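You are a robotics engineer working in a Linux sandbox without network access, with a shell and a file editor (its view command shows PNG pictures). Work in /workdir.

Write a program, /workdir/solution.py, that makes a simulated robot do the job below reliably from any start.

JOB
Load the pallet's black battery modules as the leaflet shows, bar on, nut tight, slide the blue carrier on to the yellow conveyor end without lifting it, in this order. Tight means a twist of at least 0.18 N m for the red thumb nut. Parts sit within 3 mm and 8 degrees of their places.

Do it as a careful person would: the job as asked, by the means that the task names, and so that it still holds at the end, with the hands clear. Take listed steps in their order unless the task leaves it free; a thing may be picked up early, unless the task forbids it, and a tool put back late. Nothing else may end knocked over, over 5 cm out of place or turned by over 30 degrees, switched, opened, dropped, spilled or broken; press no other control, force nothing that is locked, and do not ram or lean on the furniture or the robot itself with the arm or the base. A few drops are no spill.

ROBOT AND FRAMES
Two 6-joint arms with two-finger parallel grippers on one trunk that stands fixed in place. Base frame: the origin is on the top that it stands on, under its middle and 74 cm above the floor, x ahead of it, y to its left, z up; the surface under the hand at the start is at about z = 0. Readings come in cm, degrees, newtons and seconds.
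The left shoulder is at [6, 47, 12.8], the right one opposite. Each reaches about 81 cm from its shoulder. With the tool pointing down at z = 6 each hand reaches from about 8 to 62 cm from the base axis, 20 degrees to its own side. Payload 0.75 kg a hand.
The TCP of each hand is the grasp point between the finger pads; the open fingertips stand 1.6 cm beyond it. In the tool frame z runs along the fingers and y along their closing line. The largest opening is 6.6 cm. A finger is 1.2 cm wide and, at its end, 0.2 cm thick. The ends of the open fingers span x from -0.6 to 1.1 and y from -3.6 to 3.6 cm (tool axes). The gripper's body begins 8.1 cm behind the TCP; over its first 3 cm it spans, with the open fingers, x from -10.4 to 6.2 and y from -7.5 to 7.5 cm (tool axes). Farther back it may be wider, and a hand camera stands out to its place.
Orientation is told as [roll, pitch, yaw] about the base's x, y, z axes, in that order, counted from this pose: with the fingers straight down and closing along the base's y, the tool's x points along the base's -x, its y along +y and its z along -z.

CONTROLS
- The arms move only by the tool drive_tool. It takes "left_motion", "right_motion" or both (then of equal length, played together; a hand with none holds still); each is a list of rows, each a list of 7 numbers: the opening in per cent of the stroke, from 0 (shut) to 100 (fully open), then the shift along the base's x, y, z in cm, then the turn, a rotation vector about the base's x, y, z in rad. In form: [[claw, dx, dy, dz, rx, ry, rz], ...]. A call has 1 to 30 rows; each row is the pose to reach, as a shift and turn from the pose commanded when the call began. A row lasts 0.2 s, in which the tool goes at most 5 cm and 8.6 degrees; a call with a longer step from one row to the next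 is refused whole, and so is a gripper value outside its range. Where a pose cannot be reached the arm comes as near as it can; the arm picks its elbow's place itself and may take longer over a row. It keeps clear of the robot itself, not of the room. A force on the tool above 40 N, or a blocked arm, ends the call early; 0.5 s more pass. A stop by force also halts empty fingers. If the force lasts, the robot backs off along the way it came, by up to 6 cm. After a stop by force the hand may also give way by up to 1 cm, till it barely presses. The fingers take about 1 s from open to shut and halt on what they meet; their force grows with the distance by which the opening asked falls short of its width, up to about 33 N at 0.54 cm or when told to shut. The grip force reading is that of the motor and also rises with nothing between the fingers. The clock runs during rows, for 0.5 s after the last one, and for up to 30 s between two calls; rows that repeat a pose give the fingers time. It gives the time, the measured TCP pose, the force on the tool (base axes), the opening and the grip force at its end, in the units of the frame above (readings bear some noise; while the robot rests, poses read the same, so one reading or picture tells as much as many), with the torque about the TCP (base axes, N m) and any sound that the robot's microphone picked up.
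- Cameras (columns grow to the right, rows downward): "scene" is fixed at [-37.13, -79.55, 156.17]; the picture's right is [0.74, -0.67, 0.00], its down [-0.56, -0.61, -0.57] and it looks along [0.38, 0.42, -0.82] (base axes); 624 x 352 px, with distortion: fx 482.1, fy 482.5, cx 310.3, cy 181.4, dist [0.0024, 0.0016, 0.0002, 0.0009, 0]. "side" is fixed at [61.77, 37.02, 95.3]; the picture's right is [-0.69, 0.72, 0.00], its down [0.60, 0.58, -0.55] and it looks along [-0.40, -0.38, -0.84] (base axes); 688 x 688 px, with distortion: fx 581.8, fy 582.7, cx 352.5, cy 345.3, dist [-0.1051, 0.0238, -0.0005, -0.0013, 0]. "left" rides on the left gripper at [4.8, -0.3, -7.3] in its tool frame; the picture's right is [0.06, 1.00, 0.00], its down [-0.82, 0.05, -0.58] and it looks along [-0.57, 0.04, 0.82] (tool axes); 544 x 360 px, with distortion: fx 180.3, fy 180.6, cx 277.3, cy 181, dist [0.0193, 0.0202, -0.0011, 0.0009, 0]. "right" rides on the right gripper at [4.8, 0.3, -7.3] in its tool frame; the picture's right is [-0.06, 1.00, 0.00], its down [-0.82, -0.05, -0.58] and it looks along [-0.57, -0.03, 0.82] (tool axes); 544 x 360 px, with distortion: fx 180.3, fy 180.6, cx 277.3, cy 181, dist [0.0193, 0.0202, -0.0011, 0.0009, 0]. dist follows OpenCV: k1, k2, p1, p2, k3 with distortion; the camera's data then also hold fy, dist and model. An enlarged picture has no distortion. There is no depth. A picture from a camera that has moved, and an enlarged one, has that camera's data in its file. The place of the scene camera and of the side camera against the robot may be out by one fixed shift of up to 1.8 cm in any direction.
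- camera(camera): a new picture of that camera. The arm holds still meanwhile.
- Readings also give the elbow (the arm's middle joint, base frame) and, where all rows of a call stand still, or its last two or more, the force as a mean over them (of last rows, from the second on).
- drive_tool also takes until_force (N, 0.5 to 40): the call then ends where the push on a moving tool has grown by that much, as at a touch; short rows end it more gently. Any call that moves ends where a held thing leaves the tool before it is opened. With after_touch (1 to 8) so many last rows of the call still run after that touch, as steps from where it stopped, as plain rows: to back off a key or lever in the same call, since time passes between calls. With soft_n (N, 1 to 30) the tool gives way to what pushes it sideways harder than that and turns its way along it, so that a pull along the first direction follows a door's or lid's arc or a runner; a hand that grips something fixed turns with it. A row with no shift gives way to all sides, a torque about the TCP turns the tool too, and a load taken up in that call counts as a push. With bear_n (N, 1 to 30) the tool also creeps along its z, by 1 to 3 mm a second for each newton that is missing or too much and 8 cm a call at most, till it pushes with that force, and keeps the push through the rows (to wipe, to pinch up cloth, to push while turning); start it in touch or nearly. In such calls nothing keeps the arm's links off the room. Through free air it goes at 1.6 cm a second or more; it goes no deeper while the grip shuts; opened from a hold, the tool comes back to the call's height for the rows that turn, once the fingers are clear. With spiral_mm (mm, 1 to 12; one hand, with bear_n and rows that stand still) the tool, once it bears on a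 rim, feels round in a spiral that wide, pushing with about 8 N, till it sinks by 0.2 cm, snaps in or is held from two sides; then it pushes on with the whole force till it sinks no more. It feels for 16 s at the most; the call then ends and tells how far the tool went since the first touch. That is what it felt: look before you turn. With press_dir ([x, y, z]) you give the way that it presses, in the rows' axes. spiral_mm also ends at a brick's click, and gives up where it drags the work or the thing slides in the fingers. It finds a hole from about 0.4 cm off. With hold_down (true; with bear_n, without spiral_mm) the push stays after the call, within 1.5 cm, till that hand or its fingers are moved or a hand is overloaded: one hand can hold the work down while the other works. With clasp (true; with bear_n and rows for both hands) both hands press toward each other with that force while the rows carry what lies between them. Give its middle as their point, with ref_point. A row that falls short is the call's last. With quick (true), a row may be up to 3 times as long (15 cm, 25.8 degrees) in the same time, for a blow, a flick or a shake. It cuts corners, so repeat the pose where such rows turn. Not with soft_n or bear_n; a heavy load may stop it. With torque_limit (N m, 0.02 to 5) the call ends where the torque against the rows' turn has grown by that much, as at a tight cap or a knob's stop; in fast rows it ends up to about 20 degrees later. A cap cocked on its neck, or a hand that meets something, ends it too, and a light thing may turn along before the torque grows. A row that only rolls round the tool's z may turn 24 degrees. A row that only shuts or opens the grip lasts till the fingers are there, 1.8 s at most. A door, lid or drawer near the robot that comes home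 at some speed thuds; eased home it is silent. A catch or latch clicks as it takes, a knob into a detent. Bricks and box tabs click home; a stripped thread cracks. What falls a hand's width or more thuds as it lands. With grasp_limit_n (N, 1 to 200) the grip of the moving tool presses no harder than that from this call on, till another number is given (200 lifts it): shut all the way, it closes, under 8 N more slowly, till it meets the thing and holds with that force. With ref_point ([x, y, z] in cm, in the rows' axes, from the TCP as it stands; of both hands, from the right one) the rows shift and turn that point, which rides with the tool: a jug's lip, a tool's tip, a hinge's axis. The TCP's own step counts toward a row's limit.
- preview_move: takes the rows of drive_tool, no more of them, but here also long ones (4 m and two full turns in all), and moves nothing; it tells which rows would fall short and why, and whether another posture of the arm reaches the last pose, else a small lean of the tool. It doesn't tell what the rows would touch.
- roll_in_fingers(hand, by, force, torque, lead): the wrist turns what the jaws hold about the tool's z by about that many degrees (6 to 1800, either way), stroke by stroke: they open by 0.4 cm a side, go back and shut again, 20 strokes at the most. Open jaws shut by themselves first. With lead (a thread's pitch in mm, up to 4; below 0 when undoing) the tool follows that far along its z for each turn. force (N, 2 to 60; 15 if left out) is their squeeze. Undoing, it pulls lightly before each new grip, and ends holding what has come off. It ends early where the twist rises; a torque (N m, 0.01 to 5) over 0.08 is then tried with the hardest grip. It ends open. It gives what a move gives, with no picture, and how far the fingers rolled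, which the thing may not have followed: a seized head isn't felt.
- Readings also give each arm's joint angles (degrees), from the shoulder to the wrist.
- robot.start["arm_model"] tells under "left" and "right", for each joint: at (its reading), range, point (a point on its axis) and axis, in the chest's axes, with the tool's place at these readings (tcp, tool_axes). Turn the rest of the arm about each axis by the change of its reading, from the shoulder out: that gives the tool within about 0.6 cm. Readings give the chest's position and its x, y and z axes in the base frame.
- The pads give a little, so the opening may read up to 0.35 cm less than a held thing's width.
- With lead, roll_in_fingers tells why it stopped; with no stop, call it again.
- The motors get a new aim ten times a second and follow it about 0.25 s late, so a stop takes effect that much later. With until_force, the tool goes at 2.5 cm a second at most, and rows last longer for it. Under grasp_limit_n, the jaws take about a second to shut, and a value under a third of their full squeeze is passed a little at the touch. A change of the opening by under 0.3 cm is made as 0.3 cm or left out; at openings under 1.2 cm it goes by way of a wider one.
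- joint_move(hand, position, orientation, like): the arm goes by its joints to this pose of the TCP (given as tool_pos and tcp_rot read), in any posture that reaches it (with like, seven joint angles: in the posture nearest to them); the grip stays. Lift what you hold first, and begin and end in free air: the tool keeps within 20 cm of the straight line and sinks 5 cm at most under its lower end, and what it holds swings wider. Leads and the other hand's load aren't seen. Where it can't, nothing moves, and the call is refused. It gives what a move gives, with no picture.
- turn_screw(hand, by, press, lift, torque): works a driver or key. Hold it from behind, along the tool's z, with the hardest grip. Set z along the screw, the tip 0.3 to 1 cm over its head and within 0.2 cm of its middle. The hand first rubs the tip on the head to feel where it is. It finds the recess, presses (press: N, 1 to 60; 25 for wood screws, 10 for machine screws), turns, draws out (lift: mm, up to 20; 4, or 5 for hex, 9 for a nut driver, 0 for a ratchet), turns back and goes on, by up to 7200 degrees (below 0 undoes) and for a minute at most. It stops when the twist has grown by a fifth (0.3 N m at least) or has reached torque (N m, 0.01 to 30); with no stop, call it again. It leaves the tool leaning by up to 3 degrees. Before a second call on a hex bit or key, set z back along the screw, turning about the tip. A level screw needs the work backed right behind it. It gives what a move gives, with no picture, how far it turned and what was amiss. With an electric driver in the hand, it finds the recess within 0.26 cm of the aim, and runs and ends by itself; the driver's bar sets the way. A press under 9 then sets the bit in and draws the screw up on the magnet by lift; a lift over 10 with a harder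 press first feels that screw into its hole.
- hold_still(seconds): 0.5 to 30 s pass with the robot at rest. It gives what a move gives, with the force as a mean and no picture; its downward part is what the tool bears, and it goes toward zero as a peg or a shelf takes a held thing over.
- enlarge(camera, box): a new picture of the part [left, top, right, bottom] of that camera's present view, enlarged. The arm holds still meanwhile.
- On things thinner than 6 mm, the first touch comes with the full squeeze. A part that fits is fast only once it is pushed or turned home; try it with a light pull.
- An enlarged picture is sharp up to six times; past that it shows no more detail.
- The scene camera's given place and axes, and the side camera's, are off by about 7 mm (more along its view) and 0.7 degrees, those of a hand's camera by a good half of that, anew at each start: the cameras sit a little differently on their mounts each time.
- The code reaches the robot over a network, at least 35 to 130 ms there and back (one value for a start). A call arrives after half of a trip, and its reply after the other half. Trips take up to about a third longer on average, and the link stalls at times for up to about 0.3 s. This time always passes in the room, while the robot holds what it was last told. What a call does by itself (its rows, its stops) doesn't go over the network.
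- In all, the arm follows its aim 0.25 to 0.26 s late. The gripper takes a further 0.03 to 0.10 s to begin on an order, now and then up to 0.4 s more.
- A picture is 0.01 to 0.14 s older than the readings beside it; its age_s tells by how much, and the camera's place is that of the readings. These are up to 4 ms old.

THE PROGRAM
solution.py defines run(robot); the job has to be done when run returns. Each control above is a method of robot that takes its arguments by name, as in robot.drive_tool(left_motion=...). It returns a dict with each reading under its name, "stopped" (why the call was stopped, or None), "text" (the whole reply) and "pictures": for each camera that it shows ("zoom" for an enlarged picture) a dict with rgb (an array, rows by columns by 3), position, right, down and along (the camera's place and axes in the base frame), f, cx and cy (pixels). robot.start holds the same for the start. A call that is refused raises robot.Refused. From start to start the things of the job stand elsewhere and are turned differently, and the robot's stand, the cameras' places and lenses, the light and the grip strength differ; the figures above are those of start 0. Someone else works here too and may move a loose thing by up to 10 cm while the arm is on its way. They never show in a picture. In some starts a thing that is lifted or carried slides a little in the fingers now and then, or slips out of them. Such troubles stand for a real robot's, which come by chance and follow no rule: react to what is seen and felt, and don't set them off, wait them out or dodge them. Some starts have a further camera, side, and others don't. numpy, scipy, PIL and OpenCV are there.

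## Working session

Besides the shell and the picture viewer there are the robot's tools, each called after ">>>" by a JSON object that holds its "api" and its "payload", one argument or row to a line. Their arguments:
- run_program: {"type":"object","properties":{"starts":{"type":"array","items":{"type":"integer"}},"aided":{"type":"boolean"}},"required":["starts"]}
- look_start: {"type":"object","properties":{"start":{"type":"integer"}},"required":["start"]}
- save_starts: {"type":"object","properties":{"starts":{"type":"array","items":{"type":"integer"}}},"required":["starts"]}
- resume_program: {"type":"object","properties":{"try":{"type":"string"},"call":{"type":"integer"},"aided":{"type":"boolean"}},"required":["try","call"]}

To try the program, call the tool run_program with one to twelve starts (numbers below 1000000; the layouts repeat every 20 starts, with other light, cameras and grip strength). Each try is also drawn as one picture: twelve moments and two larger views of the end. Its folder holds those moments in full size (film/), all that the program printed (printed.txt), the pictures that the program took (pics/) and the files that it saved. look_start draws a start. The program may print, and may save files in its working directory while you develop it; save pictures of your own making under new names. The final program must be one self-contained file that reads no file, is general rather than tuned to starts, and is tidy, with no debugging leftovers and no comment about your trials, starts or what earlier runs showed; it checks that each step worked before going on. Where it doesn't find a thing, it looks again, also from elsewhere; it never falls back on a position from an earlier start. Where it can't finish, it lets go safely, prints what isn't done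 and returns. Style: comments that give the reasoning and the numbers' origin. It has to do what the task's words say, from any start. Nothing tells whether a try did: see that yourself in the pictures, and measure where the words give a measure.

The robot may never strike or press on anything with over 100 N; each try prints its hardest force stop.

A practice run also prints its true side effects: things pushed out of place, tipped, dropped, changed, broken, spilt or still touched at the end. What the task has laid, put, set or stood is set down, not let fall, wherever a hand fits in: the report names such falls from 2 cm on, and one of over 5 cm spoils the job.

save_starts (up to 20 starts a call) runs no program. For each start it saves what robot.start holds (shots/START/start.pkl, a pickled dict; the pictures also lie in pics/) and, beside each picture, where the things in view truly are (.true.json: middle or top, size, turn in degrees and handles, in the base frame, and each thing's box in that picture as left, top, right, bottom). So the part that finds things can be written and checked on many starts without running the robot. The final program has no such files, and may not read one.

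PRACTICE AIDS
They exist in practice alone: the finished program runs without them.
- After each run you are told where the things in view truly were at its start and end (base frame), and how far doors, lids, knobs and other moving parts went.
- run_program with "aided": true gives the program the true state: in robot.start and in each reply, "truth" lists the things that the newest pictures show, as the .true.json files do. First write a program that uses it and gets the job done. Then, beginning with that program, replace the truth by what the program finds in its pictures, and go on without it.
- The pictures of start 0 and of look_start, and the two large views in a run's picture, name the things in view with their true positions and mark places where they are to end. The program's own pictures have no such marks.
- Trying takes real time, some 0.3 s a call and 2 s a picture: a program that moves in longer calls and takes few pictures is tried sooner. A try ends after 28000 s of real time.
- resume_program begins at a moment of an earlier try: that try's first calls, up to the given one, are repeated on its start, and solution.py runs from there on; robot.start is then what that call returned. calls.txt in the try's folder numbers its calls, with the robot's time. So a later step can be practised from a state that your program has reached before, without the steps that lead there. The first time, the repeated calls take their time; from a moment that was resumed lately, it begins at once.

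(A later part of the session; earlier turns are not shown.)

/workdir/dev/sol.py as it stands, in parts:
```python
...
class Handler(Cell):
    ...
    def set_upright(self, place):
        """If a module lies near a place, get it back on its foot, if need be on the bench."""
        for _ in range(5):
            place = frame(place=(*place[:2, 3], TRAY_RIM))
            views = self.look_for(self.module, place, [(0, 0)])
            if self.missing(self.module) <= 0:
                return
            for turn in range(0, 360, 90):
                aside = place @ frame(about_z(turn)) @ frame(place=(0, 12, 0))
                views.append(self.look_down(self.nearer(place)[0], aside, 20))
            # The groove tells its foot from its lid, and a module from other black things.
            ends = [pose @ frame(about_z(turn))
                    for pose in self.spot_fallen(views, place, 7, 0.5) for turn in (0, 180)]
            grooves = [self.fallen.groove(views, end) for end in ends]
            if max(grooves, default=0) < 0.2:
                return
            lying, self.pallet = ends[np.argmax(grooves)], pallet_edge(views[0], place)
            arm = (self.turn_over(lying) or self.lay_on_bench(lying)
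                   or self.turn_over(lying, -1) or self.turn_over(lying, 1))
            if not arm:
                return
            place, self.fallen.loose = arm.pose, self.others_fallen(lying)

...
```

```bash
cd /workdir; for r in 120 119 123; do echo == $r; grep -A1 "SLIP\|PRINT\|turn_over\|lay_on\|groove\|\] find [0-9]" runs/034_start$r/log.txt | grep -v "^--\| move \| grip \|note \|refine\|STOPPED\|get_ready\|PRINT The module: it slipped" | cut -c1-90 | awk '{if($0~/^        /){printf " %s", substr($0,9)} else if($0~/groove|turn_over|lay_on/){printf " | %s", substr($0,7)} else printf "\n%s",$0}' | grep -v "views:$" | sed 's/find 5 views://; s/turn_over/TO/g; s/lay_on_bench/LAY/; s/groove/g/g' | cut -c1-210 | head -42; done
```

```text
== 120

[ 33] PRINT Calibrated on 10 pictures, with a misfit of 0.8 sigma.
[ 43] SLIP at row 7 of 11
[ 59]  [26.74  5.65  7.64] h13.1 t2.7
[ 69]  [26.73  5.71  7.65] h177.8 t22.0 | g 0.70 | g 0.00 | TO 0 None | LAY [12.34 -8.8   6.89] h-89.9 t11.2
[ 90]  [12.38 -8.16  2.3 ] h-179.6 t0.0 | g 0.33 | g 0.00 | TO 0 [12.35 -1.1  11.46] h90.3 t0.3
[101] PRINT The module: it is no longer where it was.
[113] SLIP at row 15 of 18
[127]  [23.46 -2.5   9.07] h-178.5 t22.7
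[137]  [23.62 -2.62  9.35] h179.3 t23.7 | g 0.00 | g 0.35 | TO 0 None | LAY [12.24 -8.78  7.22] h90.0 t0.5
[157]  [12.36 -8.12  2.3 ] h0.3 t0.0 | g 0.49 | g 0.00 | TO 0 [ 12.32 -14.7   11.89] h90.1 t0.3
[200] SLIP at row 10 of 14
[215]  [12.32 -7.19  2.3 ] h-76.6 t0.0
[226]  [12.31 -7.17  2.3 ] h-76.7 t0.0 | g 0.01 | g 0.60 | TO 0 None | LAY [12.14 -8.19  6.71] h90.4 t1.0
[246]  [12.63 -8.5   2.3 ] h179.9 t0.0 | g 0.38 | g 0.00 | TO 0 [12.64 -1.39 11.28] h90.0 t0.9
[277] SLIP at row 9 of 12
[293]  [31.04  5.47  8.11] h177.9 t32.5
[303]  [31.11  5.45  7.7 ] h177.9 t34.0 | g 0.33 | g 0.00 | TO 0 None | LAY [12.38 -9.09  6.93] h-90.0 t11.2
[324]  [12.49 -8.29  2.3 ] h0.4 t0.0 | g 0.00 | g 0.36 | TO 0 [12.51 -1.29 11.58] h90.4 t0.5
== 119

[ 35] PRINT Calibrated on 10 pictures, with a misfit of 0.7 sigma.
[ 49] SLIP at row 9 of 14
[ 65]  [33.31 16.71  3.31] h4.2 t13.9
[ 75]  [33.24 16.67  2.3 ] h178.9 t0.0 | g 0.00 | g 0.59
[ 77] PRINT The module: stopped in row 4 (left hand): the force on the tool changed by as 
[ 91]  [33.12 16.78  3.92] h-0.3 t7.3
[101]  [33.24 16.65  3.28] h-3.4 t9.7 | g 0.39 | g 0.00 | TO 0 None
[103] PRINT The module: stopped in row 6 (left hand): the force on the tool changed by as 
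[117]  [33.07 16.65  3.72] h1.5 t10.0
[127]  [33.23 16.62  3.17] h-4.4 t9.5 | g 0.33 | g 0.00 | TO 0 None | LAY [15.08 -0.03  7.71] h-90.1 t0.6
[149]  [15.22 -0.46  2.3 ] h0.0 t0.0 | g 0.62 | g 0.00 | TO 0 [15.45 -7.02 10.94] h89.9 t1.0
[166]  [15.22 -9.02  2.3 ] h3.0 t0.0 | g 0.67 | g 0.00 | TO 0 [ 15.79 -15.45  11.74] h92.8 t0.6
[183]  [ 18.17 -14.94   2.3 ] h8.8 t0.0 | g 0.58 | g 0.00 | TO 0 [ 19.33 -21.26  12.08] h98.5 t1.4
[198] SLIP at row 6 of 11
[210] SLIP at row 8 of 11
[224]  [ 39.09 -24.14   3.51] h178.1 t5.9
[257] PRINT The module: it is no longer where it was.
[269]  [67.58 -6.99  2.21] h63.0 t40.9
[460]  [ 48.41 -32.52   2.98] h47.9 t59.8
[501]  [63.68  0.32  8.07] h82.0 t44.1
[551]  [37.81  8.35  2.3 ] h-29.3 t61.5
[579]  [37.44 10.37  4.61] h36.2 t52.4
[607]  [62.64 -1.55  7.83] h123.3 t21.7
[656]  [ 48.95 -31.56   2.3 ] h173.0 t0.0
[704]  [37.98  9.01  2.08] h-20.2 t57.9
[741]  [36.66  9.06  2.04] h-55.6 t47.1
[768]  [ 18.25 -20.36   2.3 ] h89.3 t0.0
[778]  [ 18.2  -20.37   2.3 ] h-91.4 t0.0 | g 0.00 | g 0.67 | TO 0 None | LAY [15.22 -8.2   7.19] h90.4 t11.3
[798]  [15.06 -8.39  2.3 ] h-179.5 t0.0 | g 0.51 | g 0.00 | TO 0 [15.2  -1.37 11.13] h90.5 t0.8
[817] PRINT The module: it sits askew in the fingers.
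[818]    text: heard: thud
[819] SLIP at row 6 of 10
[865]  [37.84  8.41  2.34] h-29.2 t61.7
[893]  [38.12  8.75  1.63] h-24.7 t57.5
[921]  [62.87 -1.6   7.64] h126.7 t20.4
[958]  [ 48.2  -32.69   3.15] h52.4 t55.8
[978]  [ 39.52 -23.91   2.3 ] h1.6 t0.0 | g 0.01 | g 0.01
[1006]  [37.93  8.56  1.31] h-22.5 t57.9
[1043]  [35.84 10.64  4.97] h75.9 t23.8
[1070]  [ 38.88 -34.23   3.45] h0.4 t2.5
[1117]  [17.21 38.49  2.3 ] h133.3 t0.0
== 123

[ 34] PRINT Calibrated on 10 pictures, with a misfit of 0.9 sigma.
[ 47] SLIP at row 7 of 13
[ 63]  [26.68 15.52  7.25] h-9.9 t13.6
[ 73]  [26.49 15.73  7.65] h157.3 t25.8 | g 0.46 | g 0.00 | TO 0 None | LAY [12.1  -8.98  7.08] h-89.4 t11.3
[ 94]  [12.25 -8.38  2.3 ] h-178.8 t0.0 | g 0.41 | g 0.00 | TO 0 [11.91 -1.24 10.89] h91.1 t1.2
[112]  [11.82  1.3   2.3 ] h-178.9 t0.0 | g 0.34 | g 0.00 | TO 0 [11.62  7.72 11.32] h-89.6 t0.4
[130]  [11.19  7.64  2.3 ] h-3.8 t0.0 | g 0.00 | g 0.48 | TO 0 [11.6  14.02 12.  ] h-93.5 t1.0
[159] SLIP at row 6 of 11
[174]  [ 8.38 -6.4   3.83] h-58.6 t42.5
[185]  [ 8.49 -6.37  2.3 ] h126.3 t0.0 | g 0.33 | g 0.00 | g 0.00 | g 0.00 | TO 0 None | LAY None | TO -1 [ 11.39 -10.02  10.22] h36.0 t0.3
[201]  [10.47 -9.06  2.3 ] h126.2 t0.0 | g 0.46 | g 0.00 | TO 0 None | LAY [11.91 -7.92  7.14] h90.6 t1.1
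[221]  [11.97 -7.95  2.3 ] h-178.9 t0.0 | g 0.44 | g 0.00 | TO 0 [12.07 -1.05 11.61] h91.6 t1.3
[251] SLIP at row 8 of 15
[263] SLIP at row 11 of 15
[279]  [53.74 -0.05  8.28] h83.8 t41.1
[300]  [ 32.24 -19.17   6.3 ] h-1.2 t0.0 | g 0.03 | g 0.20 | TO 0 None | LAY None | TO -1 None | TO 1 [ 28.07 -18.59  13.85] h88.3 t0.8
[444]  [21.31 17.    7.13] h-129.2 t39.9
[454]  [21.35 18.57  3.78] h-81.7 t38.0 | g 0.14 | g 0.00
[494]  [30.02 16.    5.92] h64.4 t34.4
[532]  [31.02 14.5   3.2 ] h-54.0 t65.2
[560]  [27.98 16.86  6.3 ] h-112.2 t0.0
[588]  [29.63 16.5   7.2 ] h61.0 t29.1
[608]  [21.74 18.13  2.3 ] h-92.7 t0.0 | g 0.00 | g 0.48 | TO 0 None | LAY None | TO -1 None | TO 1 None
[635]  [29.59 16.4   6.3 ] h61.2 t0.0
[662]  [ 32.81 -34.29   2.3 ] h178.6 t0.0
[709]  [20.06 21.2   9.37] h-103.9 t5.8
[729]  [21.68 18.15  2.3 ] h-91.9 t0.0 | g 0.00 | g 0.42 | TO 0 None | LAY None | TO -1 None | TO 1 None
[747]  [20.58 17.01  6.3 ] h-101.5 t0.0
[757]  [21.64 18.1   2.3 ] h-93.3 t0.0 | g 0.00 | g 0.48 | TO 0 None | LAY None | TO -1 None | TO 1 None
[767]  [21.76 18.17  2.3 ] h-92.1 t0.0 | g 0.00 | g 0.48 | TO 0 None | LAY None | TO -1 None | TO 1 None
[784]  [ 32.38 -18.79   4.74] h-1.4 t6.2
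[794]  [ 32.98 -18.84   2.3 ] h1.2 t0.0 | g 0.00 | g 0.05
[831]  [30.36 14.66  3.31] h-76.9 t50.3
[859]  [58.04  4.86  6.83] h89.9 t42.4
[890] PRINT Stopped: no module is to be seen. Not done: loading the modules, putting the b
```

```bash
cd /workdir && ls && wc -l src/*.py && cat src/f_handler.py
```

```text
__pycache__
build.sh
dev
mont.py
pics
runs
shots
solution.py
src
src_ok024
src_ok030
src_old1
src_pre_tidy
start0
tools_summary.py
v
  135 src/a_base.py
  275 src/b_vision.py
  310 src/c_arm.py
  267 src/d_parts.py
  218 src/e_cell.py
  343 src/f_handler.py
  247 src/g_job.py
 1795 total
# ---------------------------------------------------------------------------------------------
# Finding, taking and carrying a part

class Handler(Cell):
    HOVER = 1.5             # a carried part waits this far above its place for the last look

    def note(self, part, view, middle, reach):
        """Bring the list of loose parts up to date with what a view shows round a pose.

        A module's lip looks like the lid of a nearer one, so on a line of sight the lowest counts.
        """
        seen, eye = [], view.pose[:3, 3]
        taken = [self.seat(pocket) for pocket in self.loaded if part is self.module]
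        for top in sorted(part.tops):
            plane = frame(place=(*middle[:2, 3], top))
            for pose in part.spot(view, plane, reach, part.STANDING, part.turns, top=12):
                sight = unit(pose[:3, 3] - eye)
                # Only the conveyor bears a thing above the tray; a nut on the stud isn't loose.
                borne = top <= TRAY_TOP or 1 < apart(pose, self.carrier) < PLATE[1] + 3
                if borne and all(norm(np.cross(sight, other[:3, 3] - eye)) > MODULE_R
                                 for other in seen + taken):
                    seen.append(part.standing(view, pose))
        if part is self.module:
            part.loose = seen + [old for old in part.loose
                                 if all(apart(old, new) > 4 for new in seen)]
        elif seen:
            part.loose = seen[:1]
        return seen

    def hints(self, part):
        """Places to look at: above all those where a whole picture suggests such a part."""
        if part is self.module:
            yield from self.patches(self.left, (35, 0, 70), is_brown, 5, 80)
            # One that has fallen may have rolled off along either side of the conveyor.
            yield from (frame(place=(x, y, 0)) for x, y in product((15, 42), (-36, 36, 0)))
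        elif part is self.nut:
            yield from self.patches(self.right, (15, 50, -15), is_red, part.tops[0], 2.5)
        else:
            plane = frame(place=(35, -20, part.tops[0]))
            for view in self.overviews(self.right, (30, 60, 0)):
                yield from scan(view, plane, part.sketch(), 32, 4, part.turns, top=2)

    def missing(self, part):
        return (len(POCKETS) - len(self.loaded) if part is self.module else 1) - len(part.loose)

    def look_for(self, part, place, steps):
        """Look down at these steps from a place until no part is missing; gives the pictures."""
        reach, views = 16 if part is self.module else 9, []
        for step in steps:
            if self.missing(part) <= 0:
                break
            middle = frame(place[:3, :3], (*at(place, (*step, 0))[:2], part.tops[0]))
            views.append(self.look_down(self.nearer(middle)[0], middle, min(reach, 15)))
            self.note(part, views[-1], middle, reach)
        return views

    def survey(self, part):
        for place in list(part.lost):
            self.search(part, place)
        for place in () if part.loose else self.hints(part):
            steps = [(0, 0), (-5, 0), (5, 0)] if part is self.module else [(0, 0)]
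            self.look_for(part, place, steps)
            if part.loose:
                return
            if part is self.module:
                self.search(part, place)
        if not part.loose:
            raise Trouble(f"no {part.name} is to be seen")

    def search(self, part, place):
        """Look round where a part went missing: it may have been moved, or have fallen."""
        place = frame(place=place[:3, 3])
        # One that can't be got at now may lie free once its neighbours are loaded.
        part.lost = [old for old in part.lost if apart(old, place) > 5] + [place]
        views = self.look_for(part, place, [(0, 0), (-11, 0), (11, 0), (0, -15), (0, 15)])
        if part is self.module and self.missing(part) > 0:
            for guess in self.spot_fallen(views, place, 24, 0.38)[:3]:
                self.set_upright(guess)
        if self.missing(part) <= 0:
            part.lost, self.fallen.loose = [], []

    def spot_fallen(self, views, place, reach, least):
        """Poses of fallen modules in these views, with all that is known to stand masked out."""
        for view, (top, radius, length) in product(views, self.cylinders()):
            view.cover(at(top, np.vstack([circle(-UP * down, radius, 12, 1)[:, :3]
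                                          for down in (0, length)])))
        found = self.fallen.find(views, place, reach, least)
        self.fallen.loose = found + [old for old in self.fallen.loose if apart(old, place) > reach]
        return found

    def set_upright(self, place):
        """If a module lies near a place, get it back on its foot, if need be on the bench."""
        for _ in range(5):
            place = frame(place=(*place[:2, 3], TRAY_RIM))
            views = self.look_for(self.module, place, [(0, 0)])
            if self.missing(self.module) <= 0:
                return
            for turn in range(0, 360, 90):
                aside = place @ frame(about_z(turn)) @ frame(place=(0, 12, 0))
                views.append(self.look_down(self.nearer(place)[0], aside, 20))
            # The groove tells its foot from its lid, and a module from other black things.
            ends = [pose @ frame(about_z(turn))
                    for pose in self.spot_fallen(views, place, 7, 0.5) for turn in (0, 180)]
            grooves = [self.fallen.groove(views, end) for end in ends]
            if max(grooves, default=0) < 0.2:
                return
            lying, self.pallet = ends[np.argmax(grooves)], pallet_edge(views[0], place)
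            arm = (self.turn_over(lying) or self.lay_on_bench(lying)
                   or self.turn_over(lying, -1) or self.turn_over(lying, 1))
            if not arm:
                return
            place, self.fallen.loose = arm.pose, self.others_fallen(lying)

    def others_fallen(self, lying):
        return [other for other in self.fallen.loose if apart(other, lying) > MODULE_R]

    def straddle(self, arm, tool):
        """Feel the way down to a fallen module with open fingers."""
        arm.opening = self.fallen.opening
        self.go(arm, raised(tool, 4))
        arm.move(tool, speed=0.5, until_force=15)
        arm.settle(tool, within=0.2)

    def guide(self, arm, way, pinched=True):
        """Lead a fallen module along a way and let go. In a 5 N pinch it turns between the pads."""
        if pinched:
            arm.grip(self.fallen.width - SQUEEZE, force=5)
        if not pinched or arm.holds(self.fallen.width):
            arm.move(*way, speed=1.2, pressing=True)
            arm.move(arm.pose, pressing=True)
        arm.grip(self.fallen.opening)
        arm.move(raised(arm.pose, 5), speed=2)

    def turn_over(self, lying, side=0):
        """Tip a module on to its foot, or roll it to a side; gives the arm that did it, if one can.

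        That takes level ground. Its weight turns it in the pinch only if that is close to its lid.
        """
        part, pillars = self.fallen, self.pillars(lying)
        after = at(lying, [(3 * side, 0 if side else -MODULE_H / 2 - MODULE_R, -MODULE_R)])
        if tilt(lying) > 1 or lying[2, 3] > RIM_Z or clearance(after, pillars) < MODULE_R + 0.7:
            return None
        for arm, (_, grip) in product(self.nearer(lying), part.grips(lying)):
            way = part.sweep(lying, grip, side) if side else part.arc(lying, grip, 1.5)
            if all(arm.reaches(pose) and self.room(part, pose, pillars) > -0.2 for pose in way):
                self.straddle(arm, way[0])
                self.guide(arm, way[1:], pinched=not side)
                return arm
        return None

    def lay_on_bench(self, lying):
        """Lay a module down between mast and conveyor; gives the arm that did it, if one can."""
        part, slope = self.fallen, tilt(lying)
        if lying[2, 1] < 0:
            lying = lying @ frame(about_z(180))
        # Level, it balances at its middle; steep, it hangs from its upper end.
        above_middle = MODULE_R * np.sin(np.radians(slope))
        source = levelled(lying @ frame(place=(0, above_middle, 0.2)))
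        others = self.module.loose + self.others_fallen(lying)
        for arm, y in product(self.nearer(source), (-8, -16, 0)):
            spot = frame(place=((MAST_R + self.carrier[0, 3] - RAIL_X) / 2, y, MODULE_R))
            if all(apart(spot, other) > 9 for other in others) and (
                    plan := self.plan(arm, part, source, spot)):
                grip, spot = plan
                way = part.arc(spot, grip, MODULE_H / 2 - above_middle)[round(slope / 15)::-1]
                self.straddle(arm, source @ grip)
                arm.grip(part.width - SQUEEZE)
                if arm.holds(part.width):
                    self.go(arm, raised(way[0], 1.5), self.carry_height(part, source, spot))
                    arm.move(way[0], speed=0.5, pressing=True)
                self.guide(arm, way)
                return arm
        return None

    def carry_height(self, part, source, target):
        """Height for a part's top at which it clears all that stands near its way."""
        way = np.linspace(source[:2, 3], target[:2, 3], 60)
        tops = [top for x, y, radius, top in self.pillars(source)
                if norm(way - (x, y), axis=1).min() < radius + part.radius + 1.5]
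        if part in (self.bar, self.nut):    # the fingertips hang nearly as low as these flat parts
            tops.append(RIM_Z + STUD_TOP)
        return max(tops + [RIM_Z]) + 1.8 + part.height

    def room(self, part, tool, pillars):
        near = pillars[norm(pillars[:, :2] - tool[:2, 3], axis=1) < 20]
        return clearance(at(tool, gripper_points(part.opening)), near) if len(near) else 9.0

    def plan(self, arm, part, source, target):
        """The grip with most room at both ends, and the target as turned for it; or None."""
        pillars, height = self.pillars(source), self.carry_height(part, source, target)
        options = []
        for cost, grip in part.grips(source):
            for turned in (target @ frame(about_z(turn)) for turn in part.symmetry):
                ends = [source @ grip, turned @ grip]
                highs = [raised(end, height - pose[2, 3])
                         for end, pose in zip(ends, (source, turned))]
                if not all(map(arm.may_reach, ends + highs)):
                    continue
                room = min(self.room(part, end, pillars) for end in ends)
                twist = sum(abs(heading(end) + 40 * arm.sign) for end in ends)
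                strain = max(max(map(arm.stretch, highs)) - 58, 0)      # leave reach to correct
                if room > 0.2:
                    options.append((cost + 3 * max(0.9 - room, 0) + 0.002 * twist + 0.4 * strain,
                                    grip, turned, ends + highs))
        for _, grip, turned, poses in sorted(options, key=lambda option: option[0]):
            if all(map(arm.reaches, poses)):
                return grip, turned
        return None

    def bench_place(self, part):
        """A free spot that both arms reach, between the mast and the conveyor."""
        x = min((MAST_R + self.carrier[0, 3] - RAIL_X) / 2 + 2, 15)
        spots = [frame(place=(x, y, part.height)) for y in (-3, -5, -1, -7, 1, 3)]
        others = self.module.loose + self.fallen.loose
        return max(spots, key=lambda spot: min([apart(spot, other) for other in others] + [13]))

    def take(self, arm, part, source, grip):
        """Look at a part from just above, and grasp it; False if it doesn't stand as planned."""
        depth = -at(grip, (0, 0, TIP_Z))[2]
        arm.opening = part.opening
        self.go(arm, raised(source @ grip, depth + 2.2))
        around = circle(UP * 0, 8 if part is self.module else 4, 12, 1)[:, :3]
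        view = arm.look(at(source, around), margin=0)
        seen = self.note(part, view, source, 11 if part is self.module else 3)
        part.loose = [other for other in part.loose if other is not source]
        seen = [pose for pose in seen if norm(gap(source, pose)[:3]) < 1.2]
        if not seen:
            if self.missing(part) > 0:
                raise Mishap("it is no longer where it was")
            return False
        found = min((seen[0] @ frame(about_z(turn)) for turn in part.symmetry),
                    key=lambda pose: norm(gap(source, pose)[3:]))
        if part is self.nut:
            found = frame(source[:3, :3], found[:3, 3])
        tool = found @ grip
        if (norm(gap(source, found)[3:]) > np.radians(8)
                or self.room(part, tool, self.pillars(found)) < 0.1):
            return False
        part.loose = [other for other in part.loose if other is not seen[0]]
        arm.move(raised(tool, depth + 0.7), tool, speed=2.5)
        arm.settle(tool, within=0.2 if part is self.module else 0.1)
        in_hand = inv(arm.pose) @ found
        arm.grip(part.width - SQUEEZE)
        if not arm.holds(part.width):
            raise Mishap("the fingers missed it")
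        arm.held, arm.in_hand, part.source = part, in_hand, found
        return True

    def see_held(self, arm, points=np.zeros((0, 3))):
        """A picture of the held part and of these points; brings arm.in_hand up to date.

        Between two pads a part slides along them, or swings about their closing line.
        """
        part, expected = arm.held, arm.pose @ arm.in_hand
        view = arm.look(np.vstack([at(expected, part.span()), points]), widest=part.widest)
        for swing in (0, 15, -15):
            guess = arm.pose @ frame(rot([0, np.radians(swing), 0])) @ arm.in_hand
            seen = part.spot(view, guess, 2, part.HELD, part.held_turns, np.linspace(0.8, 1.1, 7))
            if seen:
                arm.in_hand = inv(arm.pose) @ seen[0]
                break
        return view

    def carry(self, arm, goal):
        """Carry the held part over everything in between to above a pose, and look at it there."""
        source = arm.pose @ arm.in_hand
        height = self.carry_height(arm.held, source, goal)
        above = arm.holding(raised(goal, height - goal[2, 3]))
        self.go(arm, above, above[2, 3])
        self.see_held(arm)

    def let_go(self, arm):
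        """Ease the push first, or the hand would spring on when the fingers open."""
        part = arm.held
        arm.move(arm.pose, pressing=True)
        arm.grip(part.opening)
        arm.move(raised(arm.pose, part.depths[0] + 1.5), speed=2.5)

    def set_down(self, arm, spot):
        """Stand the held part on the bench."""
        part = arm.held
        self.carry(arm, spot)
        arm.move(arm.holding(raised(spot, self.HOVER)))
        arm.press(arm.holding(spot), 5)
        spot = levelled(arm.pose @ arm.in_hand)
        self.let_go(arm)
        part.loose.append(spot)

    def put_aside(self, arm):
        """Free a hand: a module is stood on the bench, turned as it is; the others go back."""
        part, turn = arm.held, levelled(arm.pose @ arm.in_hand)[:3, :3]
        spot = frame(turn, self.bench_place(part)[:3, 3]) if part is self.module else part.source
        self.set_down(arm, spot)

    def recover(self, arm, part):
        """After a mishap, free the hand and see how things stand."""
        if arm.held:
            self.put_aside(arm)
            self.find_again()
        else:
            for hand in self.arms:
                hand.grip(part.opening)
            self.search(part, arm.pose)

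    def choose(self, part, target):
        """The next move as (arm, source, goal, plan): to the target, or else to the bench.

        One that stands on the bench goes first, so that the bench is free again. A wrist can't
        turn a module right round in one go, so the last resort is to set it down turned half way.
        """
        near, far = self.nearer(target)
        bench = self.bench_place(part)
        for source in sorted(part.loose, key=lambda pose: (pose[2, 3] > part.height + 2,
                                                           apart(pose, target))):
            half_way = bench @ frame(about_z(heading(source) / 2))
            for arm, goal in [(near, target), (far, target), (far, bench), (near, bench),
                              (far, half_way), (near, half_way)]:
                if plan := self.plan(arm, part, source, goal):
                    return arm, source, goal, plan
        raise Trouble(f"a {part.name} stands where no hand can take it")

    def fetch(self, part, on_carrier, fit):
        """Bring a part to its place on the carrier and have fit(arm, place) put it in."""
        arm, troubled = self.left, False
        for _ in range(12):
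            try:
                if troubled:
                    self.recover(arm, part)
                    troubled = False
                if not part.loose:
                    self.survey(part)
                target = self.carrier @ frame(place=on_carrier)
                arm, source, goal, (grip, turned) = self.choose(part, target)
                if self.take(arm, part, source, grip):
                    if goal is target:
                        return fit(arm, turned)
                    self.set_down(arm, turned)
            except Mishap as mishap:
                print(f"The {part.name}: {mishap}.")
                troubled = True
        raise Trouble(f"the {part.name} couldn't be brought to its place")
```

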